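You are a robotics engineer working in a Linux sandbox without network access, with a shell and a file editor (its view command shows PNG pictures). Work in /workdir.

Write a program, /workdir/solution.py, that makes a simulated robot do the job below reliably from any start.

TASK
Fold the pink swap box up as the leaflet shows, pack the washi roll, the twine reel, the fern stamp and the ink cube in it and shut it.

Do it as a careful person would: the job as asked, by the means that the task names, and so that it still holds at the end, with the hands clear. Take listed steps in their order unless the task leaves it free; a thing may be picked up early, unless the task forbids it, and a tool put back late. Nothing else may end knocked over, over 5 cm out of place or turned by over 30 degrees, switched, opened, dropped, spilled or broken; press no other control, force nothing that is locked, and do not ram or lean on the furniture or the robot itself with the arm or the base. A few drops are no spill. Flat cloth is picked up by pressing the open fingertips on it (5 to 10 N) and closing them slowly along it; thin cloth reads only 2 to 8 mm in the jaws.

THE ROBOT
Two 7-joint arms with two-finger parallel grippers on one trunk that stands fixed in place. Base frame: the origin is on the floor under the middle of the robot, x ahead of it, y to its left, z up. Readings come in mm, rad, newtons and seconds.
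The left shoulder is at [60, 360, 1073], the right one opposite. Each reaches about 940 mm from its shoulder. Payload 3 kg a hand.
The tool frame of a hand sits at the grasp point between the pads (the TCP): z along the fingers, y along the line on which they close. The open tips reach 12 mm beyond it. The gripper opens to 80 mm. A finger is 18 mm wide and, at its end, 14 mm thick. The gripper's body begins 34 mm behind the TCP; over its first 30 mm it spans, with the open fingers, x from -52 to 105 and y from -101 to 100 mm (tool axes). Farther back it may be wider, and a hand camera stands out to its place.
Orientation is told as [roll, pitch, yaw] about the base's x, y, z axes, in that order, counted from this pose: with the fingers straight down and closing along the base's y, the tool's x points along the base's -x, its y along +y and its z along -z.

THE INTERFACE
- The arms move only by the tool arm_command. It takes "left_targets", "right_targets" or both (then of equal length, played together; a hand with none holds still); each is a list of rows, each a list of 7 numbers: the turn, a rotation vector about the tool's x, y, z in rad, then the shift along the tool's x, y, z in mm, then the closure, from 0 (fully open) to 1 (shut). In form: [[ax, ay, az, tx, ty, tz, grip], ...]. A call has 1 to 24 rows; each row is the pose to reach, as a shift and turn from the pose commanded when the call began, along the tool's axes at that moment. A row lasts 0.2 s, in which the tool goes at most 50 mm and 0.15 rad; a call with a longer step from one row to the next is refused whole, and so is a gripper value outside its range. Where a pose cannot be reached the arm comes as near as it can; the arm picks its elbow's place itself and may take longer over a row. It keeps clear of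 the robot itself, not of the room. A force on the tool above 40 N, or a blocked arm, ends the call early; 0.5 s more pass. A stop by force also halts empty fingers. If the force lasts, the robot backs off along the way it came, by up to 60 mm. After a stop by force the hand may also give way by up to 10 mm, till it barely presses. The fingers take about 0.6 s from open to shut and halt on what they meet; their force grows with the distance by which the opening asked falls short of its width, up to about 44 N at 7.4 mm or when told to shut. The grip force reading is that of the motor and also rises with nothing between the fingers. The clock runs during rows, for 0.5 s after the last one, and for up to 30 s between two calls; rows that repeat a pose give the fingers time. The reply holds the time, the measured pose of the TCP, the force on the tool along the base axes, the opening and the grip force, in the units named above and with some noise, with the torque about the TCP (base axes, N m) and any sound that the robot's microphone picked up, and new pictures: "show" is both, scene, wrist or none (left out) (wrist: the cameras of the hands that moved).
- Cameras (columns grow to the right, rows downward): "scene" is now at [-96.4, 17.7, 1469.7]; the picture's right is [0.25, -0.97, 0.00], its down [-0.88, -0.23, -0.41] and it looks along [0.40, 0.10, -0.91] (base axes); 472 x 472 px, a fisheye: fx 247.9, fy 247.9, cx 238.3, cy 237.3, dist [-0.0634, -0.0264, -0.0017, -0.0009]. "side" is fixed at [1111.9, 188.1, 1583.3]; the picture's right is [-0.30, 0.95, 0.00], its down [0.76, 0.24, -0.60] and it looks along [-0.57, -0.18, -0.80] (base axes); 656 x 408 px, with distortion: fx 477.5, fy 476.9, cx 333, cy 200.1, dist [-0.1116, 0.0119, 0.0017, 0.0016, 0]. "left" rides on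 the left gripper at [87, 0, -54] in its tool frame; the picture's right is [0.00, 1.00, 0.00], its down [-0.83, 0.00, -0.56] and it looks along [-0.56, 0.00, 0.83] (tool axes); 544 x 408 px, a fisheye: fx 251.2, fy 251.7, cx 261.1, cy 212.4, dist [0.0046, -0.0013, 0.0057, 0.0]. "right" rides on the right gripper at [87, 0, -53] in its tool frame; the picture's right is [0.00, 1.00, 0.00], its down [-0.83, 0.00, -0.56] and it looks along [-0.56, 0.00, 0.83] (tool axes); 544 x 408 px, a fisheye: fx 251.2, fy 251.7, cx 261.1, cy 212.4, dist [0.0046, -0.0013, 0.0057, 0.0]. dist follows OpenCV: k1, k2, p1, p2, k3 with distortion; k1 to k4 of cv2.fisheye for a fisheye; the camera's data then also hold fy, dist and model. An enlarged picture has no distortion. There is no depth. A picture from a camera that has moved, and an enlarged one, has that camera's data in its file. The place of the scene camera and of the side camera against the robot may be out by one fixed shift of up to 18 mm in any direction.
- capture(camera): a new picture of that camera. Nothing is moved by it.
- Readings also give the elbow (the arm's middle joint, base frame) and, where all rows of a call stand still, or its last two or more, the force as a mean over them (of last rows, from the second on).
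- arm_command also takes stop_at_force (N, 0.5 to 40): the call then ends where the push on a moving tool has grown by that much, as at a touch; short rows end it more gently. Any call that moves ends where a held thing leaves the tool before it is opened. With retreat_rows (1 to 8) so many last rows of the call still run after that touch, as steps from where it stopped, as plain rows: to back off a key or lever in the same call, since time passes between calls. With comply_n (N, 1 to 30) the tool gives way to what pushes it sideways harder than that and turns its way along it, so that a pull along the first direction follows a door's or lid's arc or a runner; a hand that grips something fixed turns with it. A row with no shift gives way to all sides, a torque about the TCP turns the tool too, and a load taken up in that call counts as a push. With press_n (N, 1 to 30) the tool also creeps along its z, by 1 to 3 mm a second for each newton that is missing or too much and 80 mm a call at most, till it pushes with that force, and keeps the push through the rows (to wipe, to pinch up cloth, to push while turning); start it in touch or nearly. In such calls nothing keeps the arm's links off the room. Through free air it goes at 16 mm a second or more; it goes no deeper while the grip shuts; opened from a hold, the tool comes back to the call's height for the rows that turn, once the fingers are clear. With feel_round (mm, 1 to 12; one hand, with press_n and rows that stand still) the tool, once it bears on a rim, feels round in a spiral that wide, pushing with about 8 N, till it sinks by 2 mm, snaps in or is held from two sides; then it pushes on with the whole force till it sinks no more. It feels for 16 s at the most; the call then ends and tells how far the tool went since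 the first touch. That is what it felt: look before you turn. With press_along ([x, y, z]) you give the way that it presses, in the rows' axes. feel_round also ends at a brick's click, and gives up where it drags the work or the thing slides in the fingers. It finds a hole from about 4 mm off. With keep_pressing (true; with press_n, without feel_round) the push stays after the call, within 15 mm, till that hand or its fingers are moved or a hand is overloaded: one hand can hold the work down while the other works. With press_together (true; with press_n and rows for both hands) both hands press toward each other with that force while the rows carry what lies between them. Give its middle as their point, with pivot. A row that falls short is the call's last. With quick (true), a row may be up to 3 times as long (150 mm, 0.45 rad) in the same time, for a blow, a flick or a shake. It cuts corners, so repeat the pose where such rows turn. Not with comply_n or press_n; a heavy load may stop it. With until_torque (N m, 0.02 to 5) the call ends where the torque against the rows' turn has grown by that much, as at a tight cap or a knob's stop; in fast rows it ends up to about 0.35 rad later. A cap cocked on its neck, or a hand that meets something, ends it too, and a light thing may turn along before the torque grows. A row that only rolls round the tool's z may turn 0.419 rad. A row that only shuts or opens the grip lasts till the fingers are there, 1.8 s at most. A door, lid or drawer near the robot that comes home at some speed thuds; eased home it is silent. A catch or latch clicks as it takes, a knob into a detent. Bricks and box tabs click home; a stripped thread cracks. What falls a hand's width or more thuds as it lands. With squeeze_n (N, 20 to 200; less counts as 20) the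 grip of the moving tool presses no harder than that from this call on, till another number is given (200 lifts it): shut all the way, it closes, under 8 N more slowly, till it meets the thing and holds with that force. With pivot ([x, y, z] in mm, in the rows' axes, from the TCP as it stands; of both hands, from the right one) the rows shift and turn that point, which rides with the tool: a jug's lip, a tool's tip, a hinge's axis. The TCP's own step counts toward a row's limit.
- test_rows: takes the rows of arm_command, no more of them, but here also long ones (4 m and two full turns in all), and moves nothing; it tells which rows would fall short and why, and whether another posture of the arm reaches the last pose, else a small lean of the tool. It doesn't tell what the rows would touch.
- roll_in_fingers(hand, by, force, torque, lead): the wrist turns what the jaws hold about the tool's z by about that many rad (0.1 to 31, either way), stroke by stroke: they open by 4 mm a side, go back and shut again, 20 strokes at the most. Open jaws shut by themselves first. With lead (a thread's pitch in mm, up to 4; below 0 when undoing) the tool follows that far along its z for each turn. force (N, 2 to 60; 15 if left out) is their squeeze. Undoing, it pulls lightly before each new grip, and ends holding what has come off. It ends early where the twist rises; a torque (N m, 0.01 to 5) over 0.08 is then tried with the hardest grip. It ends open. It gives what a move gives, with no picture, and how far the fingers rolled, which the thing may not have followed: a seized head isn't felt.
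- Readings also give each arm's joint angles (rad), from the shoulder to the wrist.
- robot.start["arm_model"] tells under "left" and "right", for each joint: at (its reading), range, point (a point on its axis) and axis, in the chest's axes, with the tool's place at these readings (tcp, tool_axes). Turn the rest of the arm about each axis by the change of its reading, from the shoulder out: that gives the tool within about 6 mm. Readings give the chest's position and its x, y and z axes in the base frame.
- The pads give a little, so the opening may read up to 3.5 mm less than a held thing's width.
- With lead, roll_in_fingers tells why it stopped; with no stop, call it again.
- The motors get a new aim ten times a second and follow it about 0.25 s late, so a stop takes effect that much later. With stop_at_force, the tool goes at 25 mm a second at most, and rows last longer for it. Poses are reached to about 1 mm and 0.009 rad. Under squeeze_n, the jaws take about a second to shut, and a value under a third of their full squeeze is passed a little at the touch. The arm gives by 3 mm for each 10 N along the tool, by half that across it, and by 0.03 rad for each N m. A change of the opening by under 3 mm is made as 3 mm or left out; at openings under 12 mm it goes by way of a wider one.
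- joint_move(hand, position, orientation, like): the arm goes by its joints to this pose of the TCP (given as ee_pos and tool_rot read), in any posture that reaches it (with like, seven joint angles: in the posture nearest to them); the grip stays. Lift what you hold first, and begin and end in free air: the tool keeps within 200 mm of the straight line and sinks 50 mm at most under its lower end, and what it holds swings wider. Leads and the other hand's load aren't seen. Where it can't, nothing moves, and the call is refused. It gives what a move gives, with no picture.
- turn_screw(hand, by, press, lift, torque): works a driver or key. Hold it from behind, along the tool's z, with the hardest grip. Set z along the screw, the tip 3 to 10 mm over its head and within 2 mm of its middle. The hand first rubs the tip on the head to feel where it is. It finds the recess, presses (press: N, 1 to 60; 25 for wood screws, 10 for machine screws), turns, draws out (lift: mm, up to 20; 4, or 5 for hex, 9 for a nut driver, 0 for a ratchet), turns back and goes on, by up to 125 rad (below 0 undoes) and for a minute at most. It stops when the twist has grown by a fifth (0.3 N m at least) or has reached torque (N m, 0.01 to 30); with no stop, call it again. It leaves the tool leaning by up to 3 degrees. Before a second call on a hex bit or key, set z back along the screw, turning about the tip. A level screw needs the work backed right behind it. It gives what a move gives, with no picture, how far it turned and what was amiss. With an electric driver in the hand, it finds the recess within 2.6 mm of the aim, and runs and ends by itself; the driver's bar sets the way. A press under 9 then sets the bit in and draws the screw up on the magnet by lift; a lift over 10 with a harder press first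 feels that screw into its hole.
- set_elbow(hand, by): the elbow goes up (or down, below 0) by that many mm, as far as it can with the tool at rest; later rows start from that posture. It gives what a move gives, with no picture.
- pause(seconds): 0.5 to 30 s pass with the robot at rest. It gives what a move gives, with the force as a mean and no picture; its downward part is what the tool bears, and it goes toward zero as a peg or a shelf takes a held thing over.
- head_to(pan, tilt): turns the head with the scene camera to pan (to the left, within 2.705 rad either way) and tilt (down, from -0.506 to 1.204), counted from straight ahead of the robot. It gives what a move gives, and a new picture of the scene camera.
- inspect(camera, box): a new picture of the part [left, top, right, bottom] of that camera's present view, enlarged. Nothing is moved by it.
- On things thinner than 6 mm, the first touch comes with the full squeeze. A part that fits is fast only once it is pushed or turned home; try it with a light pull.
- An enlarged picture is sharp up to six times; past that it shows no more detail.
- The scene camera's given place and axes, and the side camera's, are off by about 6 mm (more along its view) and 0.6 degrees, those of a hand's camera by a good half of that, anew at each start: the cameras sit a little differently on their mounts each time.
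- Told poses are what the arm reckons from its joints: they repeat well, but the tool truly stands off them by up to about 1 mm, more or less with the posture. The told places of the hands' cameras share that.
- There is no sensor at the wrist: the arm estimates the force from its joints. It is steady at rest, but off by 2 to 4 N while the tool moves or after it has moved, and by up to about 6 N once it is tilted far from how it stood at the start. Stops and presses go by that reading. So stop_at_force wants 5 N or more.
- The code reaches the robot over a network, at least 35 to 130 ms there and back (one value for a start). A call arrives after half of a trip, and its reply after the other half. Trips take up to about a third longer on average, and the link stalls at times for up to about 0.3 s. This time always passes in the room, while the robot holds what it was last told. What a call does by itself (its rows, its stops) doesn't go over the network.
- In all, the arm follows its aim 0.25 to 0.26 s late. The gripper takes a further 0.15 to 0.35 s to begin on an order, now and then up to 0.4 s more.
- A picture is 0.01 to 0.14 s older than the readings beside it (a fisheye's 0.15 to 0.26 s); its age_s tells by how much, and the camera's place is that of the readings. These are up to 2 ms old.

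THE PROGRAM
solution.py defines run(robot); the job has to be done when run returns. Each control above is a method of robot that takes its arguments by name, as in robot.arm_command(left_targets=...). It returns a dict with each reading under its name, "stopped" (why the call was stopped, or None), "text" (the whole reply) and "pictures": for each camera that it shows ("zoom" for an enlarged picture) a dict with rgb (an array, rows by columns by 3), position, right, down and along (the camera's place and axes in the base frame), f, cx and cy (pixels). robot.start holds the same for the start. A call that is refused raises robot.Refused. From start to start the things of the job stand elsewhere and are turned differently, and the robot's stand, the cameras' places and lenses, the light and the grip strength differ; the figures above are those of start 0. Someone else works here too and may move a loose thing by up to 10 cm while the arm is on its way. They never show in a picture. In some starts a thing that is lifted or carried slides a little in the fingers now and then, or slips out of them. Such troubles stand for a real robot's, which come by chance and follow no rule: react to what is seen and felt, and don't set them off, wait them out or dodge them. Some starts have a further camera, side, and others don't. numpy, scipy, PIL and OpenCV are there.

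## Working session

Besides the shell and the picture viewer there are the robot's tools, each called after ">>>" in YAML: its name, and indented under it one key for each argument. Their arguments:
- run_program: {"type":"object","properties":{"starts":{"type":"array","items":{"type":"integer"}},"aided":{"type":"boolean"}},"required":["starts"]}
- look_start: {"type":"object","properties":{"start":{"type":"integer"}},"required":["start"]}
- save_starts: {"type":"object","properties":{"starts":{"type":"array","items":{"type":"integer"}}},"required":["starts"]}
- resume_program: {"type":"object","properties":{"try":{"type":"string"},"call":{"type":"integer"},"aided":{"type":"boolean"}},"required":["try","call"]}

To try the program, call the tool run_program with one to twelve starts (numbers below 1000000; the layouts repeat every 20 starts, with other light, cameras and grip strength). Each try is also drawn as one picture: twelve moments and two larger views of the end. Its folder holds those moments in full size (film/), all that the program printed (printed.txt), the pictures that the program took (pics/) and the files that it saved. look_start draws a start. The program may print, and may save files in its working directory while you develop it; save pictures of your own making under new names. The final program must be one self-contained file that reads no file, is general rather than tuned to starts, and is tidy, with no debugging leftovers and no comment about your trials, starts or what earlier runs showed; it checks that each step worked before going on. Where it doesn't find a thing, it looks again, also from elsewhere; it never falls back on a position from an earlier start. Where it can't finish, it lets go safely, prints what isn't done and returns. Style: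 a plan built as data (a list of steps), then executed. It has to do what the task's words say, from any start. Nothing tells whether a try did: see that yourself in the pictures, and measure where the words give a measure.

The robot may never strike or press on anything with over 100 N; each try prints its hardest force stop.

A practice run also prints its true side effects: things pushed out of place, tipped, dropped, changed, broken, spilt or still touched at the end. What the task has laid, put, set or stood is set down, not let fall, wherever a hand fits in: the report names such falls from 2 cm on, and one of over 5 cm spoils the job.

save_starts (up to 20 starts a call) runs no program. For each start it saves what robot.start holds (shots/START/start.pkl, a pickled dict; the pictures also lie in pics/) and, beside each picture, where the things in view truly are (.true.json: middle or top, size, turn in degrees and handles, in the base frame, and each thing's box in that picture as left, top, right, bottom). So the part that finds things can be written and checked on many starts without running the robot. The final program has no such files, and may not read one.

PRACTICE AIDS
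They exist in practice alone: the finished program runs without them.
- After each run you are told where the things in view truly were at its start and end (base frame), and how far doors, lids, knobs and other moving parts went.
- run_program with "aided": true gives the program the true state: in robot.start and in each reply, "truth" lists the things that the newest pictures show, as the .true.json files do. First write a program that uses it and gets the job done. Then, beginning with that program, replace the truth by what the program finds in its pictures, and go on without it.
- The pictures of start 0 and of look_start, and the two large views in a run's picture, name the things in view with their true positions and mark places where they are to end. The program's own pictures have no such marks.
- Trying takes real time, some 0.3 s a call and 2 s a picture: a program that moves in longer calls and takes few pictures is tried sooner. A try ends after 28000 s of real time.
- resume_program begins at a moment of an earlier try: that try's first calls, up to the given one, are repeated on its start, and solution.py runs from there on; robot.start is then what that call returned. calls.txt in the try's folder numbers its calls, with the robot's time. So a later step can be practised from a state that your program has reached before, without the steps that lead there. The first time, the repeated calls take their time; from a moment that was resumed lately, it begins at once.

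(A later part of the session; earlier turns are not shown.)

```bash
cd /workdir/src; sed -n 360,700p 5_job.py; cat 6_plan.py
```

```text
def raise_front_wall(job):
    """Lifts the front strip from beyond the table's edge, stands it up and creases its top inward."""
    axes, corner, arms = attitude(90, 0, -25), (-7, 0, 11), job.arms
    flat = job.angle['front wall'] < 20
    x = -job.strip_depth() - 22 if flat else -35

    def lifting(angle):
        edge = vec(-FLOOR_Y - 90 * cos(angle), CARD / 2 + 90 * sin(angle)) + 12 * vec(sin(25), -cos(25))
        return job.pose((np.interp(angle, (40, 75), (x, -35)), *edge), axes, corner)

    def rolling(roll, reach, wall=90):
        return job.pose((-35, *on_strip(roll, reach, wall)[0]), axes, corner)

    job.fly('right', (x, -186, 60), axes, corner, width=0)
    job.press('left', (20, 44, 6), attitude(-90, 0, 22), 20, 60)
    if flat:
        job.go('right', (x, -184, -15), axes, corner, step=25)
        job.go('right', (x, -167, -15), axes, corner, step=10)
    arms.go('right', *map(lifting, span(0 if flat else 20, 60, 10)), rolling(0, 36, 75), rolling(0, 36), step=8)
    arms.go('right', *(rolling(r, np.interp(r, (30, 60, 90), (38, 34, 28))) for r in span(15, 90, 15)), step=6)
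    arms.pause(5)
    arms.go('right', rolling(60, 34), job.pose((-35, -80, 85), axes, corner),
            job.pose((-35, -130, 100), axes, corner), step=10)


CURLED = {'front wall': 52, 'wall top': 54, 'inner wall': 60}       # the strip, rolled once and let go
LOCKED = {'front wall': 89, 'wall top': 87, 'inner wall': 92}
CLOSED_UP = 10.8                            # the rolled wall is thinner than this when its tabs are over the slots


def lock_front_wall(job):
    """Rolls the inner wall down between the jaws and pushes its tabs into their slots."""
    arms, outside = job.arms, -FLOOR_Y - CARD / 2

    def rolling(roll, outer, lean, reach=28, wall=90):
        """The inner finger leads the strip; the outer one stands at y = outer."""
        point, normal = on_strip(roll, reach, wall)
        closing = vec(cos(lean), -sin(lean))
        if normal @ closing < 0:
            point = point - 12 * closing
        width = (point[0] - outer) / cos(lean)
        return job.pose((0, *point), attitude(180, 0, lean), (0, -width / 2, 12), width)

    stages = [(50, -175, -20, 30, 40), (55, -145, -20, 30, 60), (65, -120, -20, 30, 80), (75, -104, -20, 30, 88),
              (85, -84, -20), (90, outside, -20), (105, outside, -18), (120, outside, -15),
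              (135, outside, -10, 31), (150, outside, -5, 34)]
    poses = [rolling(*stage) for stage in stages]
    if job.angle['wall top'] + job.angle['inner wall'] > 75:        # curled so far that the outer finger goes first
        poses[:6] = [job.pose((0, y, 20), attitude(180, 0, -30), (0, FULL_OPENING / 2, 12), FULL_OPENING)
                     for y in (-135, outside)]
    job.fly('right', (0, -160, 100), attitude(180, 0, -20), width=poses[0].width)
    job.pin_end('left', 15)
    arms.go('right', poses[0], step=10)
    for pair in zip(poses[::2], poses[1::2]):
        arms.go('right', *pair, step=4, swing=2.9, dwell=2)
    job.angle.update(CURLED)
    for width, z in ((21, 20), (18, 20.5), (15, 21), (12, 22), (8, 22)):
        job.go('right', (0, outside + max(width, 9) / 2, z), attitude(180), width=width, step=2, dwell=3)
    if push_tabs_in(job):
        job.angle.update(LOCKED)
    arms.jaws('right', 40)
    job.rise('right', 70)
    job.go('right', (-20, -170, 100), attitude(150))


def push_tabs_in(job):
    """Works the gripped wall up and down until it closes up over its slots. Returns whether it has."""
    arms, clicks = job.arms, job.arms.clicks
    for _ in range(4):
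        for z in (24, 26, 27):
            if arms.opening('right') > CLOSED_UP:
                job.go('right', (0, FRONT_MIDDLE, z), attitude(180), step=2, dwell=3)
        for z in span(19, 1, 2):
            job.go('right', (0, FRONT_MIDDLE, z), attitude(180), step=2, dwell=2)
            if arms.clicks >= clicks + 2 or arms.force('right')[2] > 28:
                break
        if arms.opening('right') < CLOSED_UP:
            arms.go('right', arms.measured('right'), step=3)
            return True
        job.go('right', (0, FRONT_MIDDLE, 21), attitude(180), step=3, dwell=2)
    return False


def seat_front_wall(job):
    """Presses on the top of the rolled wall until it is level and both tabs have clicked home."""
    arms, y, axes = job.arms, FRONT_MIDDLE + 8, attitude(180, 0, 9)     # tilted to bear on the inner edge
    job.fly('right', (0, y, RIM + 20), axes, width=0)
    job.before_touching()
    job.go('right', (0, y, RIM + 4), axes, step=10, dwell=1)
    for z in span(RIM - 3, RIM - 19, 2):
        job.go('right', (0, y, z), axes, step=2, dwell=2)
        if arms.measured('right').tip[2] < job.sight.table + RIM - 6:
            raise Trouble('the fingers slid off the front wall')
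        if arms.force('right')[2] > (23 if arms.clicks >= 2 else 31):
            job.seated = True
            break
    job.go('right', (0, y, RIM + 20), axes, step=10, dwell=1)


def behind_lid(job, back, lid, reach, x=0.0, by=TIP):
    """The left hand's pose for pushing on the outside of the lid, with back wall and lid at these angles."""
    axes = attitude(-90, 0, np.interp(back, (0, 45), (25, 40)))
    hinge = (x, FLOOR_Y + WALL * cos(back), CARD / 2 + WALL * sin(back))
    return job.pose(against(hinge, (0, 1), back + lid, reach, axes), axes, by)


def raise_back_wall(job):
    """Stands the back wall up by the lid, then lays the lid back so that its flaps can be folded."""
    arms, start = job.arms, attitude(-90, 0, 25)
    job.fly('left', (0, 330, 60), start, width=0)
    grip_front_wall(job)
    level = arms.aim['right']
    toe = job.pose((0, -FLOOR_Y - 1, 0), start, by=(0, 0, 0)).position
    arms.go('right', level.turned(turn(*turn(z=job.sight.place[2]) @ (8, 0, 0)), toe), swing=1.7, dwell=1)
    job.go('left', (0, 330, 7), start)
    job.go('left', (0, 299, 7), start, step=10)
    arms.go('right', level, swing=1.7, dwell=1)
    rising = [behind_lid(job, a, 0, np.interp(a, (0, 20, 50), (167, 165, 130))) for a in (5, *span(10, 90, 10))]
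    rising += [behind_lid(job, 90, a, 130) for a in (10, 18, 25)]
    arms.go('left', *rising, step=14, dwell=2)
    arms.pause(4)
    arms.go('left', *rising[:3:-1], behind_lid(job, 32, 0, 130), job.pose((0, 330, 130), attitude(-90, 0, 40)), step=20)

    def inside(angle):
        point = (0, FLOOR_Y + 150 * cos(angle) - 12 * sin(angle), 6 + 150 * sin(angle))
        return job.pose(point, attitude(-90, 0, np.interp(angle, (0, 50), (10, 0))))

    job.go('left', (0, 310, 225), attitude(-90, 0, 6))
    job.go('left', (0, 150, 225), attitude(-90))
    arms.go('left', *map(inside, (62, 50, 40, 30, 20, 10, 0)), step=14, dwell=2)
    arms.go('left', *map(inside, (10, 20, 30, 40)), step=20)
    free_front_wall(job)


GRIP_HEIGHT = 9                             # of the fingertips over the foot of what they hold
HOVER = 62


def grasp_yaw(job, item):
    """The yaw of the hand, and the play of its jaws, that keep the fingers clearest of the other goods and walls."""
    sight, spot = job.sight, job.sight.spots[item.name]

    def clearance(yaw, play):
        inner = (item.width + play) / 2
        points = spot.foot[:2] + np.array([(x, side * y) for x in (-9, 0, 9) for side in (-1, 1)
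                                           for y in (inner, inner + FINGER_THICKNESS)]) @ turn(z=yaw)[:2, :2].T
        local = abs(sight.in_box_frame(points) - (0, 1))
        gaps = [np.maximum((71 - local).min(axis=1), (local - 83).max(axis=1)).min()]
        for other in ITEMS:
            if other is not item:
                there = sight.spots[other.name]
                gaps.append(distance_to(other, there.yaw, points - there.foot[:2]).min())
        return min(*gaps, play / 2)

    period = item.period or 15
    yaws = wrap(spot.yaw, 90, period) + np.arange(-90, 91, 15)
    options = [(yaw, play) for yaw in yaws if abs(wrap(yaw - spot.yaw, 0, period)) < 1 and 0 <= yaw <= 180
               for play in (16, 10, 6)]
    return max(options, key=lambda option: clearance(*option) - abs(option[0] - 90) / 100)


def hover_over(job, item):
    """Brings the open right hand over an item, and looks until the item is seen right below it."""
    sight = job.sight
    for _ in range(4):
        foot, (yaw, _) = sight.spots[item.name].foot, grasp_yaw(job, item)
        above = Pose(vec(*foot[:2], sight.table + HOVER + TIP[2]), attitude(yaw), FULL_OPENING)
        job.arms.fly('right', above, sight.table + (CRUISE if job.arms.aim['right'].tip[2] > sight.table + 100 else HOVER))
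        view = sight.view('right')
        if not sight.find_goods(view, [item], foot, 0) and not sight.find_goods(view, [item], foot, 128):
            search_for(job, [item])
        elif np.linalg.norm(sight.spots[item.name].foot - foot) < 8:
            return
    raise Trouble(f'the {item.name} does not stay in its place')


def set_down(job, item, pose, play):
    """Lowers the held item to a pose and lets go of it there."""
    arms = job.arms
    arms.go('right', pose._replace(position=vec(*pose.position[:2], arms.aim['right'].position[2])), step=30, dwell=1)
    arms.settle('right')
    job.before_touching()
    arms.go('right', pose.raised(-6), stop_at_force=6)
    if arms.measured('right').position[2] > pose.position[2] + 14:
        raise Trouble(f'the {item.name} met something on its way down')
    arms.carrying = False
    arms.jaws('right', item.width + play)
    arms.go('right', pose.raised(HOVER - GRIP_HEIGHT), step=15, squeeze_n=200)


def pack(job, item):
    """Takes an item from where it stands and sets it down in its corner of the box."""
    arms, sight = job.arms, job.sight
    hover_over(job, item)
    if job.holds(item):
        return
    spot, (yaw, play) = sight.spots[item.name], grasp_yaw(job, item)
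    hold = Pose(spot.foot + (GRIP_HEIGHT + TIP[2]) * UP, attitude(yaw))
    arms.go('right', hold.raised(item.height)._replace(width=item.width + play), dwell=3)
    if not arms.go('right', hold, stop_at_force=8):
        raise Trouble(f'the fingers met something beside the {item.name}')
    arms.jaws('right', 0, squeeze_n=20)
    if abs(arms.opening('right') - item.width + 0.5) > 4:
        raise Trouble(f'the {item.name} is not in the jaws')
    slot_yaw = wrap(item.slot_yaw, yaw if item.period else 100, 180)
    goal = job.pose((*item.slot, CARD + GRIP_HEIGHT), attitude(slot_yaw))
    arms.carrying = True
    try:
        arms.go('right', hold.raised(RIM + 8), step=20)
        set_down(job, item, goal, 6)
    except Trouble as trouble:
        if 'left the tool' in str(trouble):
            sight.spots[item.name] = spot._replace(foot=vec(*arms.measured('right').position[:2], spot.foot[2]))
            job.let_go()
            job.untouched = False
            search_for(job, [item])
        else:
            job.untouched = False
            job.rise('right', RIM + 20)
            set_down(job, item, hold, play)
        raise
    arms.jaws('right', FULL_OPENING)
    if not sight.find_goods(sight.view('right'), [item], goal.position, 0, least=0.45):
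        search_for(job, [item])


def on_lid(lid, reach, off):
    """The y and z of a point reach from the lid's crease and off its outside, with the back wall up."""
    return vec(FLOOR_Y - reach * sin(lid) + off * cos(lid), CARD / 2 + WALL + reach * cos(lid) + off * sin(lid))


def guide_wings_in(job):
    """Brings the lid over, squeezes both wings inward and lowers them between the sides."""
    arms, inner, near = job.arms, 19.0, attitude(33, -30, -10)
    one_finger = (0, -(FULL_OPENING + FINGER_THICKNESS) / 2, 12)
    x = inner - FINGER_THICKNESS / 2

    def astride(lid, width, roll=24, lean=5):
        """One left finger holds the lid's ridge down, the other stands outside the far wing."""
        point = on_lid(lid, LID_LENGTH, 0) + (2, 1.6)
        return job.pose((inner, *point), attitude(-90, roll, lean), (0, -width / 2, 12), width)

    def beside(lid, out):
        """The right fingers stand outside the near wing."""
        corner = (*np.sign(near[0, :2]) * (FINGER_WIDTH / 2, FINGER_THICKNESS), 12)
        return job.pose((-out, *on_lid(lid, 116, -19)), near, corner, 0)

    back, lid = job.angle['back wall'], job.angle['lid']
    end = FLOOR_Y + WALL * cos(back) + LID_LENGTH * cos(back + lid)
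    job.fly('left', (x, end + 40, 60), attitude(-90, 0, 25), one_finger, FULL_OPENING)
    job.press('right', (0, FRONT_MIDDLE - 1, RIM), attitude(90, 0, -30), 15, 56, by=(8, 0, 12))
    job.go('left', (x, end + 40, 7), attitude(-90, 0, 25), one_finger)
    job.go('left', (x, end + 6, 7), attitude(-90, 0, 25), one_finger, step=10)
    way = [(a, 0, np.interp(a, (5, 50), (139, 130))) for a in (5, *span(10, 90, 10))]
    way += [(90, 10, 130), (90, 20, 132), (90, 30, 134), (90, 38, 136)]
    arms.go('left', *(behind_lid(job, *w, x, one_finger) for w in way), step=12, dwell=2)
    arms.go('left', astride(41, 80, 0, 38), astride(41, 80, 0, 15), astride(41, 80), step=6, dwell=1)
    job.rise('right', 62)
    job.go('right', (0, -120, 70), attitude(90, 0, -30))
    job.go('right', (-110, -110, 110), attitude(52, -20, -15), width=0)
    arms.go('right', beside(41, 115), dwell=1)
    arms.settle('right')
    arms.go('right', beside(41, 92))
    for width, out in ((68, 80), (52, 64)):
        arms.move({'left': [astride(41, width)], 'right': [beside(41, out)]}, step=3, dwell=3)
    for angles in ((44, 47), (50, 53), (56, 59, 62)):
        arms.move({'left': [astride(a, 52) for a in angles], 'right': [beside(a, 64) for a in angles]},
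                  step=4, dwell=2)
        if arms.force('left')[2] > 12:
            break
    arms.move({'left': [astride(angles[-1], 72)], 'right': [beside(angles[-1], 92)]}, step=5, dwell=2)
    job.go('right', (-120, -130, CRUISE), attitude(50, -10, -10))
    job.rise('left')


def shut_lid(job):
    """Lowers the lid with the left hand while the right one leads the tuck in behind the front wall."""
    arms, guide, corner = job.arms, attitude(90, 0, -38), (-FINGER_WIDTH / 2, 0, 12)

    def cupping(lid):
        """One finger stands behind the back wall, the other lies on the lid."""
        behind = vec(FLOOR_Y + CARD / 2 + 0.5, 33)
        points = np.array([on_lid(lid, reach, CARD / 2) for reach in span(30, 100, 0.1)])
        y, z = behind - points[np.argmin(abs(np.linalg.norm(points - behind, axis=1) - FULL_OPENING))]
        return job.pose((0, *behind), attitude(0, 0, np.degrees(np.arctan2(-z, y))),
                        (0, FULL_OPENING / 2, 12), FULL_OPENING)

    def leading(lid):
        reach, slope = np.interp(lid, (68, 80), (18, 8)), 90 + lid + 98
        point = on_lid(lid, LID_LENGTH, 0) + reach * vec(cos(slope), sin(slope))
        return job.pose((0, *point + CARD / 2 * vec(sin(slope), -cos(slope))), guide, corner)

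    now = job.angle['lid']
    first = cupping(now - 4)
    behind = turn(z=job.sight.place[2]) @ (0, 12, 0)
    if now < 80:
        job.fly('right', (0, -115, 70), guide, corner, width=0)
    arms.fly('left', first._replace(position=first.position + 2 * behind + 50 * UP), job.sight.table + CRUISE)
    job.before_touching()
    arms.go('left', first._replace(position=first.position + behind), first, step=8)
    if now < 80:
        now = max(now, 68)
        arms.go('left', cupping(now), step=5, dwell=1)
        job.go('right', (0, -100, 66), guide, corner)
        arms.go('right', leading(now), step=4, dwell=2)
        angles = span(now, 81, 3)[1:]
        arms.move({'left': [cupping(a) for a in angles], 'right': [leading(a) for a in angles]}, step=2, dwell=2)
        arms.go('right', job.pose((0, -100, 75), guide, corner), job.pose((0, -150, 110), guide, corner))
    for lid in (85, 90, 94):
        arms.go('left', cupping(lid), step=3, dwell=2)
        if arms.force('left')[2] > 18:
            break
    last = arms.aim['left']
    arms.go('left', last._replace(position=last.position + behind / 2 + 8 * UP), step=5)


# ---------------------------------------------------------------------------------------------- the plan

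@dataclass(frozen=True)
class Step:
    """A piece of the work: it is tried until the look that follows it shows that it is done."""
    name: str
    act: Callable
    arguments: tuple = ()
    goal: dict = field(default_factory=dict)        # crease: its lowest, usual and highest angle when done
    check: Callable = lambda job, *arguments: True  # what else has to hold
    also_moves: tuple = ()                          # further creases that the step may bend
    needs: Optional['Step'] = None                  # what is seen to before each try
    tries: int = 3
    then_look: bool = True

    def is_done(self, job):
        return (all(low <= job.angle[crease] <= high for crease, (low, _, high) in self.goal.items())
                and self.check(job, *self.arguments))


SIDES = ('far side', 'near side')
FAR_EARS, NEAR_EARS = ('far front ear', 'far back ear'), ('near front ear', 'near back ear')
FRONT_EARS, BACK_EARS = zip(FAR_EARS, NEAR_EARS)
WINGS = ('far wing', 'near wing')
LID = ('back wall', 'lid')
UPRIGHT, TURNED_IN = (74, 85, 120), (40, 55, 110)


def blank_at(station, slack=1.0):
    return Step('slide the blank into place', drag_blank, (station,), check=partial(Job.stands_at, slack=slack), tries=7)


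def box_at(station, slack=1.0):
    return Step('slide the box into place', move_box, (station,), check=partial(Job.stands_at, slack=slack),
                also_moves=LID)


EARS_IN_REACH = Step('bring the back ears within reach', drag_blank, ('ears',), check=Job.within_reach, tries=5)
STRIP_OVER_EDGE = Step("bring the front over the table's edge", drag_blank, ('blank',), check=Job.overhangs, tries=7)

PLAN = [
    Step('find the blank and the table', survey, check=Job.knows_table, then_look=False),
    Step('find the goods', find_tray, check=Job.knows_goods, tries=2),
    Step('fold the far side up', fold_flap, ('far side',), {'far side': UPRIGHT},
         also_moves=FAR_EARS, needs=blank_at('blank')),
    Step('fold the near side up', fold_flap, ('near side',), {'near side': UPRIGHT},
         also_moves=NEAR_EARS, needs=blank_at('blank', 3)),
    Step('fold the front ears in', fold_ears, ('front',), dict.fromkeys(FRONT_EARS, UPRIGHT),
         also_moves=SIDES, needs=blank_at('blank', 4)),
    Step('fold the back ears in', fold_ears, ('back',), dict.fromkeys(BACK_EARS, UPRIGHT),
         also_moves=SIDES, needs=EARS_IN_REACH),
    Step('square the sides', square_sides, (), dict.fromkeys(SIDES, (78, 85, 100)), needs=EARS_IN_REACH),
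    Step('raise the front wall', raise_front_wall, (), {'front wall': (30, 49, 100), 'wall top': (-10, 42, 120)},
         check=Job.strip_is_creased, also_moves=('inner wall',), needs=STRIP_OVER_EDGE),
    Step('roll the front wall over', lock_front_wall, (), {'front wall': (78, 89, 105)}, also_moves=SIDES, tries=4),
    Step('press its tabs home', seat_front_wall, check=Job.tabs_are_home),
    Step('raise the back wall', raise_back_wall, check=Job.back_is_creased, also_moves=LID, needs=box_at('lid')),
    Step('fold the far wing in', fold_flap, ('far wing',), {'far wing': TURNED_IN},
         also_moves=LID, needs=box_at('lid')),
    Step('fold the tuck in', fold_flap, ('tuck',), {'tuck': (76, 96, 135)}, also_moves=LID, needs=box_at('lid', 1.5)),
    Step('fold the near wing in', fold_flap, ('near wing',), {'near wing': TURNED_IN},
         also_moves=('tuck',) + LID, needs=box_at('wing', 1.5)),
    *(Step(f'pack the {item.name}', pack, (item,), check=Job.holds, needs=box_at('goods', 1.5), tries=6)
      for item in ITEMS),
    box_at('shutting'),
    Step('press the front wall level again', seat_front_wall, check=Job.tabs_are_home),
    Step('bring the lid over, wings inside', guide_wings_in, (),
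         {'back wall': (78, 90, 100), 'lid': (50, 61, 100), **dict.fromkeys(WINGS, (72, 87, 135))}),
    Step('shut the lid, tuck inside', shut_lid, (), {'lid': (86, 91, 100), 'back wall': (84, 90, 96)}),
]


def carry_out(job, step):
    """Tries a step until it is done. Returns whether it is."""
    for attempt in range(step.tries):
        if step.is_done(job) or step.needs and not carry_out(job, step.needs):
            break
        job.attempt = attempt
        try:
            step.act(job, *step.arguments)
        except Trouble as trouble:
            print(f'Trouble in "{step.name}": {trouble}')
            job.let_go()
        if step.then_look:
            job.look((*step.goal, *step.also_moves), {crease: usual for crease, (_, usual, _) in step.goal.items()})
    return step.is_done(job)


def run(robot):
    job, remaining = Job(robot), list(PLAN)
    try:
        while remaining and carry_out(job, remaining[0]):
            remaining.pop(0)
    except (Trouble, robot.Refused) as trouble:
        print(f'Cannot go on: {trouble}')
        job.let_go()
    if remaining:
        print('Not done: ' + '; '.join(step.name for step in remaining))
    else:
        print('The box is folded, packed and shut.')
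```

```bash
cd /workdir/src; cat 4b_sight.py dev_log.py dev_tail.py dev_quiet.py
```

```text
def search_blank(views, table, middle, half, step):
    """The x, y and yaw at which the flat blank covers most pink, and the share of it that is pink."""
    tops = np.array([view.from_above(np.where(view.hidden, np.nan, view.pink), vec(*middle[:2], table + CARD), half, step)
                     for view in views])
    pink = (np.nansum(tops, axis=0) / np.maximum(np.isfinite(tops).sum(axis=0), 1)).astype(np.float32)
    grid = np.arange(-round(312 / step), round(312 / step) + 1) * step
    best = (-1.0, None)
    for yaw in span(-60, 60, step / 2):
        flat = np.dstack(np.meshgrid(grid, grid)) @ turn(z=yaw)[:2, :2] + FLAT_ORIGIN
        mask = np.minimum(cv2.remap(FLAT_BLANK, flat.astype(np.float32), None, cv2.INTER_NEAREST), 1)
        _, share, _, spot = cv2.minMaxLoc(cv2.filter2D(pink, -1, mask / mask.sum(), borderType=cv2.BORDER_CONSTANT))
        if share > best[0]:
            best = share, vec(*middle[:2] + vec(*spot) * step - half, yaw)
    return best[::-1]


def track_box(views, table, guesses, loose):
    """The state of the box that explains the pictures best, and the share of its edges that fit."""
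    unit = np.eye(len(guesses[0]))
    creases = [3 + CREASES.index(name) for name in loose]

    def moves(mm, degrees=0):
        shifts = [unit[0] * mm, unit[1] * mm, unit[2] * mm / 3, (unit[2] + unit[0]) * mm / 3]
        bends = [unit[k] for k in creases] + [unit[k] - unit[k + 1] for k in creases if k + 1 in creases]
        return shifts + [bend * degrees for bend in bends if degrees]

    def rough(state):
        return overlap(views, Shape(state, table))

    def fine(state):
        doubt = min(np.minimum(abs(state - guess)[creases], 30).sum() for guess in guesses)
        return likeness(views, Shape(state, table)) - 3 * doubt

    def scan(score, state, step):
        for k in creases:
            trials = [state + unit[k] * (angle - state[k]) for angle in span(-36, 135, step)]
            state = max([state] + trials, key=score)
        return state

    def approach(guess):
        state = climb(rough, guess, moves(18) + moves(6) + moves(2))
        return climb(fine, scan(fine, state, 9), moves(2, 5))

    state = max(map(approach, guesses), key=fine)
    state = climb(fine, scan(fine, state, 4.5), moves(1, 2))
    spread = np.r_[3, 3, 1, np.full(len(CREASES), 1.0)]
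    spread[creases] = 3
    state, shares = fit_edges(views, state, spread, lambda numbers: Shape(numbers, table), (3, 2))
    return state, min(shares)


def find_edge(views, table, place):
    """A point and the yaw of the table's near edge: the line of strongest colour step before the blank."""
    half = 330
    middle, offsets = vec(place[0] - 250, place[1] - 40, table), np.arange(-half, half + 1)
    total, count = np.zeros((2, len(offsets), len(offsets)), np.float32)
    for view in views:
        top = np.log(view.from_above(view.rgb, middle, half) + 20)
        step = np.tanh(2 * np.linalg.norm(np.roll(top, -2, axis=1) - np.roll(top, 2, axis=1), axis=2))
        card = cv2.dilate((view.from_above(view.pink, middle, half) > 0).astype(np.uint8), np.ones((11, 11)))
        usable = np.isfinite(step) & (card == 0) & (middle[0] + offsets < view.position[0] - 10)
        total += np.where(usable, step, 0)
        count += usable
    best = 0.0, None, None
    for yaw in span(-12, 12, 0.25):
        shear = np.array([[1, np.tan(np.radians(yaw)), -half * np.tan(np.radians(yaw))], [0, 1, 0]])
        sums, counts = (cv2.warpAffine(image, shear, image.shape).sum(axis=0) for image in (total, count))
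        line = np.convolve(sums / (counts + 150), (1, 2, 3, 2, 1), 'same') / 9 * (abs(offsets) < 160)
        if line.max() > best[0]:
            best = line.max(), middle[:2] + (offsets[line.argmax()], 0), yaw
    if best[0] < 0.25:
        raise Trouble("the table's edge is not to be seen")
    return best[1:]


# ---------------------------------------------------------------------------------------------- what is known

CAMERAS = HANDS + ('scene',)
USUAL_TABLE_HEIGHT = 750.0                  # only where the search begins
GOOD_MATCH = 0.62


class Sight:
    """What the cameras have told of the table, the box and the goods."""

    def __init__(self, robot, arms):
        self.robot, self.arms = robot, arms
        self.mounts = dict.fromkeys(CAMERAS, np.zeros(6))
        self.window = None                  # the part of the scene camera's picture that is enlarged
        self.last_scene = None
        self.table = USUAL_TABLE_HEIGHT
        self.edge_point = self.edge_yaw = self.tray_end = None
        self.place = None                   # x, y and yaw of the box's floor
        self.angles = dict.fromkeys(CREASES, 0.0)
        self.spots = {}

    def edge_at(self, y):
        return self.edge_point[0] - (y - self.edge_point[1]) * np.tan(np.radians(self.edge_yaw))

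    def in_box_frame(self, points):
        return (points[..., :2] - self.place[:2]) @ turn(z=self.place[2])[:2, :2]

    def ground_at(self, point):
        return BOX_PINK if np.all(abs(self.in_box_frame(point)) < (FLOOR_X, FLOOR_Y)) else (0, 0, 0)

    def shift_box(self, place):
        """Takes the box to be at a new place, and with it what stands in it."""
        for name, spot in self.spots.items():
            local = self.in_box_frame(spot.foot)
            if np.all(abs(local) < (FLOOR_X, FLOOR_Y)):
                foot = vec(*place[:2] + turn(z=place[2])[:2, :2] @ local, spot.foot[2])
                self.spots[name] = Spot(foot, spot.yaw + place[2] - self.place[2])
        self.place = place

    def view(self, camera):
        if camera in HANDS:
            picture = self.robot.capture(camera=camera)['pictures'][camera]
            blinds = gripper_blinds(self.arms.measured(camera))
        else:
            picture = self.robot.inspect(camera=camera, box=self.window)['pictures']['zoom']
            blinds = [disc for hand in HANDS
                      for disc in arm_blinds(self.arms.measured(hand), self.arms.elbow(hand), picture)]
        return View(picture, camera, self.mounts[camera], blinds)

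    def spot_blank(self):
        """Finds the blank roughly, turning the head as needed, and picks the window round the work."""
        for pan, tilt in ((0.2, 0.95), (0.7, 0.95), (-0.4, 0.95), (0.2, 0.6)):
            view = View(self.robot.head_to(pan=pan, tilt=tilt)['pictures']['scene'], 'scene', np.zeros(6))
            place, share = search_blank([view], self.table, (650, 0), 700, 5)
            if share > 0.2:
                break
        else:
            raise Trouble('the pink blank is not to be seen')
        self.place = place
        corners = view.project(np.array([(place[0] + x, y, self.table) for x in (-290, 170)
                                         for y in (min(place[1], 60) - 200, max(place[1], 200) + 340)]))
        self.window = [int(v) for corner in (corners.min(axis=0), corners.max(axis=0))
                       for v in np.clip(corner, 0, view.rgb.shape[1::-1])]

    def calibrate(self, views, table_is_felt=False):
        """Fits the blank's place, the table's height and the cameras' mounts to views of the flat blank."""
        def build(numbers):
            self.mounts = dict(zip(CAMERAS, numbers[4:].reshape(-1, 6)))
            for view in views:
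                view.remount(self.mounts[view.camera])
            return Shape(np.r_[numbers[:3], np.zeros(len(CREASES))], numbers[3])

        numbers = np.r_[self.place, self.table, np.concatenate(list(self.mounts.values()))]
        spread = np.r_[20, 20, 10, 0.01 if table_is_felt else 20, [3, 3, 3, 0.4, 0.4, 0.4] * 2, 12, 12, 12, 1, 1, 1]
        if not table_is_felt:
            close = [view for view in views if view.camera in HANDS]
            numbers[:3], _ = search_blank(close, self.table, self.place, 450, 3)
            unit = np.eye(len(numbers))
            moves = [unit[k] * size for size in (6, 2) for k in range(4)]
            numbers = climb(lambda trial: overlap(close, build(trial)), numbers, moves)
            moves = [unit[k] * size for size in (6, 2) for k in (-6, -5, -4)]
            numbers = climb(lambda trial: overlap([v for v in views if v not in close], build(trial)), numbers, moves)
        numbers, shares = fit_edges(views, numbers, spread, build)
        if min(shares) < 0.5:
            raise Trouble('the pictures do not agree on where the blank lies')
        self.place, self.table = numbers[:3], numbers[3]
        self.last_scene = views[-1]

    def find_box(self, loose, expected):
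        """Updates the box's place and the loose creases; expected holds the angles that were aimed at."""
        views = [self.view(camera) for camera in CAMERAS]
        guesses = [np.r_[self.place, list(angles.values())] for angles in (self.angles, self.angles | expected)]
        state, self.fit = track_box(views, self.table, guesses, loose)
        self.shift_box(state[:3])
        self.angles = dict(zip(CREASES, state[3:]))
        self.last_scene = views[-1]

    def check_box_stayed(self):
        """Makes sure that no pink has turned up where the last look showed none."""
        before, now = self.last_scene, self.view('scene')
        possible = cv2.dilate(((before.pink > -0.3) | before.hidden).astype(np.uint8), np.ones((9, 9)))
        self.stray = cv2.erode(((now.pink > 0.6) & (possible == 0)).astype(np.uint8), np.ones((2, 2))).sum()
        if self.stray > 200:
            raise Trouble('the box has been moved')

    def find_goods(self, view, items, middle, half, least=GOOD_MATCH):
        """Notes where these items stand, as far as the view shows them. Returns the names of those found."""
        fits = {item.name: find_item(view, item, self.table, middle, half, self.ground_at) for item in items}
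        found = {name: spot for name, (score, spot) in fits.items() if score > least}
        self.spots.update(found)
        return set(found)

# ---- development: compare sight with the truth
import pickle,time as _time
TN={'pink swap box '+k:v for k,v in {'right side':'far side','left side':'near side','right back ear':'far back ear','left back ear':'near back ear','right front ear':'far front ear','left front ear':'near front ear','front wall':'front wall','wall top':'wall top','inner wall':'inner wall','back wall':'back wall','lid':'lid','lid flap':'tuck','right lid wing':'far wing','left lid wing':'near wing'}.items()}
def things(r):
    t=r.get('truth') or []
    return {x['name']:x for x in (t['things'] if isinstance(t,dict) else t)}
def true_place(F):
    M={'back wall':(0,79),'front wall':(0,-79),'left side':(-74,0.5),'right side':(74,0.5)}
    b=F['pink swap box']; A=[(0,0)];B=[b['centre'][:2]]
    for k,v in M.items():
        if 'pink swap box '+k in F: A.append(v);B.append(F['pink swap box '+k]['pivot'][:2])
    A=np.array(A,float);B=np.array(B,float); a=A-A.mean(0); c=B-B.mean(0)
    yaw=np.degrees(np.arctan2((a[:,0]*c[:,1]-a[:,1]*c[:,0]).sum(),(a*c).sum())) if len(A)>1 else b['yaw']
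    yaw=np.clip(yaw,b['yaw']-.5,b['yaw']+.5)
    return vec(*(B.mean(0)-turn(z=yaw)[:2,:2]@A.mean(0)),yaw)
class Spy:
    def __init__(s,r): s.r=r; s.F={}
    def __getattr__(s,k):
        f=getattr(s.r,k)
        if k not in('capture','inspect'): return f
        def g(**a):
            x=f(**a); s.F.update(things(x)); return x
        return g
OVERRIDE=False; LOG=dict(n=0,views=[])
_vinit=View.__init__
def vinit(self,picture,camera,mount,blinds=()):
    _vinit(self,picture,camera,mount,blinds); self.args=(dict(picture),camera,np.array(mount),[np.array(b) for b in blinds]); LOG['views'].append(self.args)
View.__init__=vinit
def dump(s,tag,**k):
    LOG['n']+=1; pickle.dump(dict(views=LOG['views'],truth=s.robot.F,table=s.table,place=s.place,angles=s.angles,mounts=s.mounts,**k),open(f"v{LOG['n']:02d}_{tag}.pkl",'wb')); LOG['views']=[]; s.robot.F={}
_sinit=Sight.__init__
def sinit(self,robot,arms): _sinit(self,Spy(robot),arms)
Sight.__init__=sinit
_cal=Sight.calibrate
def cal(s,views,table_is_felt=False):
    F=s.robot.F; p0=s.place.copy()
    try: _cal(s,views,table_is_felt)
    finally:
        if 'pink swap box' in F: print('   calib from',p0-true_place(F),'err',s.place-true_place(F),'z %.1f'%s.table,*s.mounts.values())
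        if not table_is_felt: dump(s,'calib',p0=p0); s.robot.F=F
Sight.calibrate=cal
_fb=Sight.find_box
def fb(s,loose,expected):
    s.robot.F={}; LOG['views']=[]; before=np.r_[s.place,list(s.angles.values())]; t=_time.process_time(); _fb(s,loose,expected); F=s.robot.F; t=_time.process_time()-t
    T={TN[k]:v['now'] for k,v in F.items() if k in TN}; tp=true_place(F) if 'pink swap box' in F else None
    print(f'   v{LOG["n"]+1}',s.place,'' if tp is None else s.place-tp,f'fit {s.fit:.2f} {t:.0f}s',' '.join(f'{k.replace(" ","_")}={v:.0f}'+(f'({T[k]:.0f})' if k in T else '') for k,v in s.angles.items() if k in loose or abs(v-T.get(k,v))>8))
    dump(s,'box',before=before,loose=loose,expected=expected,tp=tp,T=T)
    if OVERRIDE:
        bad=[k for k in T if abs(T[k]-s.angles[k])>9 and k not in('wall top','inner wall')]
        if tp is not None and np.any(abs(tp-s.place)>(5,5,2.5)): bad.append('place')
        if bad:
            print('   OVERRIDE',bad); s.angles.update(T)
            if tp is not None: s.shift_box(tp)
Sight.find_box=fb
_fi=find_item
def find_item(view,item,*a):
    sc,sp=_fi(view,item,*a); t=CUR[0].sight.robot.F.get(item.name)
    LOG.setdefault('line',[]).append(f'{item.name[0]} {sc:.2f}'+(f' {sp.foot[:2]-t["centre"][:2]}'+(f' {wrap(sp.yaw-t["yaw"],0,item.period):.0f}' if item.period else '')+(f' tilt {t["tilt"]}' if t.get('tilt') else '') if t else ' -'))
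    return sc,sp
_fg=Sight.find_goods
def fg(s,view,items,middle,half,**k):
    r=_fg(s,view,items,middle,half,**k); print(f'   v{LOG["n"]+1} goods',half,*LOG.pop('line',[])); dump(s,'goods',middle=middle,half=half); return r
Sight.find_goods=fg
_cb=Sight.check_box_stayed
def cb(s):
    try: _cb(s)
    finally:
        if s.stray>30: print('   stray',s.stray); LOG['views']=[s.last_scene.args,LOG['views'][-1]]; dump(s,'stray')
Sight.check_box_stayed=cb
_ft=PLAN[1].act
def ft(job):
    s=job.sight; print('   edge',s.edge_at(150).round(1),s.edge_yaw); _ft(job); print('   tray_end %.0f'%s.tray_end)
object.__setattr__(PLAN[1],'act',ft)

# ---- development logging
np.set_printoptions(precision=1,suppress=True,linewidth=200)
_move=Arms.move; _carry=carry_out; CUR=[None]; TRACE=[]
def move(self,paths,*a,**k):
    import traceback
    fr=[f for f in traceback.extract_stack()[:-1] if f.name not in('go','move','fly','jaws','bear','rise','press')][-1]
    try: return _move(self,paths,*a,**k)
    finally:
        r=self.reply; J=CUR[0]; line=f"{r['t']:.1f} {fr.name}:{fr.lineno}"
        for h in paths:
            m=self.measured(h); pl=J.sight.place if J.sight.place is not None else np.zeros(3); Q=turn(z=pl[2]).T
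            line+=f" {h[0]} {Q@(m.tip-vec(pl[0],pl[1],J.sight.table))} F{Q@self.force(h)} w{r[h+'_width']}"
        ex=[l for l in r['text'].split('\n') if 'out of reach' in l or l.startswith('heard')]
        if r['stopped']: ex.append(r['stopped'][:70])
        if any('out of reach' in l for l in ex): print('   !!',fr.name,fr.lineno,ex,np.round(r['left_joint angles'],2).tolist(),np.round(r['right_joint angles'],2).tolist())
        TRACE.append(line+' '+' '.join(ex)); open('trace.txt','w').write('\n'.join(TRACE))
Arms.move=move
_init=Job.__init__
def init(self,robot): _init(self,robot); CUR[0]=self
Job.__init__=init
def carry_out(job,step):
    if not step.is_done(job): print(f"{job.arms.reply['t']:.0f} {step.name}"); TRACE.append('== '+step.name)
    return _carry(job,step)
import builtins as _b
def print(*a,**k):
    with open('log.txt','a') as f: _b.print(*a,file=f)
    if str(a[0]).startswith(('Trouble','Not done','The box','Cannot')): _b.print(*a)
```

```bash
cd /workdir/runs; for s in 166 134 125 127; do echo "#### $s"; grep -n -A200 "fold the far wing" 060_start$s/log.txt | grep -v "goods" | cut -c1-230 | head -36; done
```

```text
#### 166
41:752 fold the far wing in
42-   v22 [395.6  84.5  -0.4] [1.8 0.5 0.1] fit 0.85 3s back_wall=7 lid=6(6) far_wing=55(53)
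43-794 fold the tuck in
44-   v23 [390.   84.3  -1.5] [ 2.   0.3 -0.1] fit 0.80 4s back_wall=9 lid=5(7) tuck=92(96)
45-848 fold the near wing in
46-848 slide the box into place
47-   v24 [433.   78.   -0.4] [1.1 1.  0.1] fit 0.85 2s back_wall=9 lid=5(7)
48-   v25 [434.7  85.9  -0.4] [0.9 0.9 0.1] fit 0.81 4s back_wall=10 lid=4(6) tuck=85(90) near_wing=56(56)
49-912 pack the washi roll
50-912 slide the box into place
51-   v26 [481.5  77.5  -0.3] [0.6 0.5 0.2] fit 0.83 2s back_wall=10 lid=4(6)
54-   v29 [481.8  77.5  -0.3] [1.  0.5 0.2] fit 0.82 1s 
55-962 pack the twine reel
58-   v32 [481.8  77.6  -0.3] [0.9 0.6 0.2] fit 0.79 1s 
59-988 pack the fern stamp
62-   v35 [481.7  77.7  -0.3] [ 0.7  0.7 -0.3] fit 0.79 1s 
63-1018 pack the ink cube
66-   v38 [481.7  77.7  -0.3] [ 0.7  0.7 -0.3] fit 0.73 1s 
67-1046 slide the box into place
68-   v39 [482.2 149.7  -0.3] [0.4 0.7 0.2] fit 0.71 2s back_wall=10 lid=5(7)
69-1067 press the front wall level again
70-   v40 [482.4 149.5  -0.2] [0.6 0.5 0.3] fit 0.68 1s 
71-1092 bring the lid over, wings inside
72-   v41 [519.6  91.5 -20. ] [0.2 2.2 0.2] fit 0.42 8s inner_wall=91(103) back_wall=52 lid=34 tuck=87(96) far_wing=44 near_wing=36(33)
73-Trouble in "bring the lid over, wings inside": stopped in row 3 (left hand): the force on the tool passed its limit at 40 N (the readings are from after the stop); the commanded pose is now the measured one
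74-   v42 [520.3  90.6 -20.4] [0.5 1.1 0.1] fit 0.17 4s inner_wall=91(103) back_wall=48 lid=39(36) tuck=87(96) far_wing=40(32) near_wing=35(33)
75-   v43 [527.2 125.2 -19.3] [ 1.2  1.2 -0.1] fit 0.67 5s back_wall=36(37) lid=28(27) tuck=87(79) far_wing=44(44) near_wing=38(36)
76-Not done: bring the lid over, wings inside; shut the lid, tuck inside
#### 134
34:591 fold the far wing in
35-   v17 [494.3 145.   -0. ] [ 0.3 -0.  -0. ] fit 0.81 3s back_wall=8 lid=6(6) far_wing=54(54)
36-634 fold the tuck in
37-   v18 [487.1 143.9  -1.9] [ 1.1 -0.1 -0.4] fit 0.82 3s back_wall=9 lid=5(6) tuck=96(96)
38-688 fold the near wing in
39-688 slide the box into place
40-   v19 [520.  137.    0.1] [ 0.  -0.   0.1] fit 0.81 2s back_wall=11 lid=3(6)
41-   v20 [523.2 143.3   0.7] [ 0.2 -0.7 -0. ] fit 0.88 4s back_wall=10 lid=4(6) tuck=85(90) near_wing=57(56)
42-752 pack the washi roll
43-752 slide the box into place
44-   v21 [533.7 136.7  -0.1] [ 0.7 -0.3 -0.1] fit 0.74 2s back_wall=10 lid=4(6)
47-   v24 [533.9 137.   -0.1] [ 0.9 -0.  -0.1] fit 0.87 1s 
48-803 pack the twine reel
51-   v27 [533.8 137.   -0.1] [ 0.8 -0.  -0.1] fit 0.67 1s 
52-829 pack the fern stamp
55-Trouble in "pack the fern stamp": stopped in row 1 (right hand): the held thing left the tool; the commanded pose is now the measured one
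56-   v30 [533.8 136.9  -0. ] [ 0.8 -0.1 -0. ] fit 0.74 1s 
59-   v33 [534.  137.1  -0. ] [ 0.9 -0.4 -0.5] fit 0.76 1s 
60-877 pack the ink cube
63-   v36 [533.9 137.4  -0. ] [ 0.8 -0.1 -0.5] fit 0.82 1s 
64-905 slide the box into place
65-   v37 [533.7 209.8  -0.3] [ 0.7 -0.2 -0.3] fit 0.86 2s back_wall=10 lid=5(7)
66-925 press the front wall level again
67-   v38 [533.7 209.4  -0.4] [ 0.7 -0.6 -0.4] fit 0.82 1s 
68-951 bring the lid over, wings inside
69-   v39 [536.7 207.5  -4.6] [1.1 0.1 0.1] fit 0.71 4s back_wall=89(91) lid=64(61) tuck=85(96) far_wing=94(86) near_wing=99
70-1002 shut the lid, tuck inside
71-   v40 [535.4 202.4  -5. ] [ 0.   0.1 -0.3] fit 0.85 3s wall_top=82(90) back_wall=90(91) lid=91(92) tuck=85(96)
72-The box is folded, packed and shut.
#### 125
42:767 fold the far wing in
43-   v24 [394.   60.4  -0.1] [-0.  -0.6 -0.1] fit 0.79 3s back_wall=8 lid=5(6) far_wing=56(54)
44-808 fold the tuck in
45-   v25 [389.7  59.9  -0.7] [-0.3 -0.1  0. ] fit 0.83 4s back_wall=10 lid=4(7) tuck=100(104)
46-861 fold the near wing in
47-861 slide the box into place
48-   v26 [433.3  59.9  -0.1] [-0.7 -0.1 -0.1] fit 0.91 2s back_wall=10 lid=5(7)
49-   v27 [436.2  70.6   0.6] [-0.4 -0.4  0.1] fit 0.85 4s back_wall=10 lid=4(6) tuck=91(97) near_wing=56(56)
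50-924 pack the washi roll
51-924 slide the box into place
52-   v28 [480.5  60.1   0.1] [-0.7  0.1 -0.4] fit 0.87 2s back_wall=11 lid=4(6)
55-   v31 [480.5  60.    0.1] [-0.6 -0.  -0.4] fit 0.87 1s 
56-974 pack the twine reel
59-Trouble in "pack the twine reel": stopped in row 3 (right hand): the held thing left the tool; the commanded pose is now the measured one
60-   v34 [480.6  60.3   0.1] [-0.6  0.3 -0.4] fit 0.88 1s 
63-   v37 [480.6  60.3   0.2] [-0.5  0.3 -0.3] fit 0.88 1s 
64-1016 pack the fern stamp
67-   v40 [480.6  60.4   0.1] [-0.5  0.4 -0.4] fit 0.87 1s 
68-1046 pack the ink cube
71-   v43 [480.7  60.3   0.2] [-0.4  0.3 -0.3] fit 0.89 1s 
72-1074 slide the box into place
73-   v44 [481.1 130.4  -0.2] [-0.9 -0.3 -0.2] fit 0.83 2s back_wall=11(9) lid=5(7)
74-1093 press the front wall level again
75-   v45 [480.9 129.8  -0.2] [-0.8 -0.2  0.2] fit 0.82 1s 
76-1118 bring the lid over, wings inside
77-   v46 [483.7 126.1  -4.9] [-1.  -0.6 -0.2] fit 0.63 4s back_wall=89(91) lid=64(61) tuck=92(103) far_wing=95(86) near_wing=96(87)
78-1172 shut the lid, tuck inside
79-   v47 [482.3 120.7  -5.1] [-0.7  0.4 -0.1] fit 0.78 2s back_wall=90(91) lid=92(91) tuck=92(103)
80-The box is folded, packed and shut.
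#### 127
38:650 fold the far wing in
39-   v19 [443.7  60.3   0.3] [-0.3 -0.7  0.3] fit 0.84 3s wall_top=53(89) inner_wall=60(90) back_wall=8 lid=5(6) far_wing=55(54)
40-694 fold the tuck in
41-   v20 [438.7  58.9  -0.8] [-0.3 -1.1 -0.1] fit 0.84 3s wall_top=53(89) inner_wall=60(90) back_wall=9 lid=4(7) tuck=100(104)
42-749 fold the near wing in
43-749 slide the box into place
44-   v21 [482.2  59.    0.2] [ 0.  -1.  -0.3] fit 0.83 2s wall_top=53(88) inner_wall=59(91) back_wall=9 lid=5(7)
45-   v22 [484.5  68.5   0.8] [-0.5 -1.   0.1] fit 0.84 4s wall_top=53(88) inner_wall=59(91) back_wall=10 lid=3(6) tuck=92(97) near_wing=56(55)
46-812 pack the washi roll
47-812 slide the box into place
48-   v23 [520.2  58.9   0. ] [-0.8 -1.1  0. ] fit 0.80 2s wall_top=53(88) inner_wall=59(91) back_wall=9 lid=4(6)
51-   v26 [520.5  59.6  -0. ] [-0.5 -0.9 -0. ] fit 0.84 1s wall_top=53(88) inner_wall=59(91)
52-862 pack the twine reel
55-   v29 [520.5  59.6  -0. ] [-0.5 -0.9 -0. ] fit 0.83 1s wall_top=53(88) inner_wall=59(91)
56-889 pack the fern stamp
59-   v32 [520.8  60.    0. ] [-0.2 -1.   0. ] fit 0.87 1s wall_top=53(88) inner_wall=59(91)
60-917 pack the ink cube
63-   v35 [521.  60.   0.] [-0. -1.  0.] fit 0.87 1s wall_top=53(88) inner_wall=60(91)
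64-946 slide the box into place
65-   v36 [519.3 129.    0.2] [-0.7 -1.   0.2] fit 0.80 3s wall_top=53(88) inner_wall=60(92) back_wall=11 lid=4(7)
66-966 press the front wall level again
67-   v37 [519.1 128.3   0.1] [-0.9 -0.7  0.1] fit 0.78 1s wall_top=54(91) inner_wall=60(88)
68-991 bring the lid over, wings inside
69-   v38 [518.3 125.2  -4.7] [-0.7 -1.5  0.4] fit 0.65 5s wall_top=54(91) inner_wall=60(88) back_wall=90(91) lid=63(62) tuck=93(102) far_wing=95(87) near_wing=94
70-1046 shut the lid, tuck inside
71-   v39 [517.8 119.1  -4.8] [-0.8 -0.9 -0.1] fit 0.76 2s wall_top=54(91) inner_wall=60(88) back_wall=90(91) lid=92(92) tuck=93(103)
72-The box is folded, packed and shut.
```

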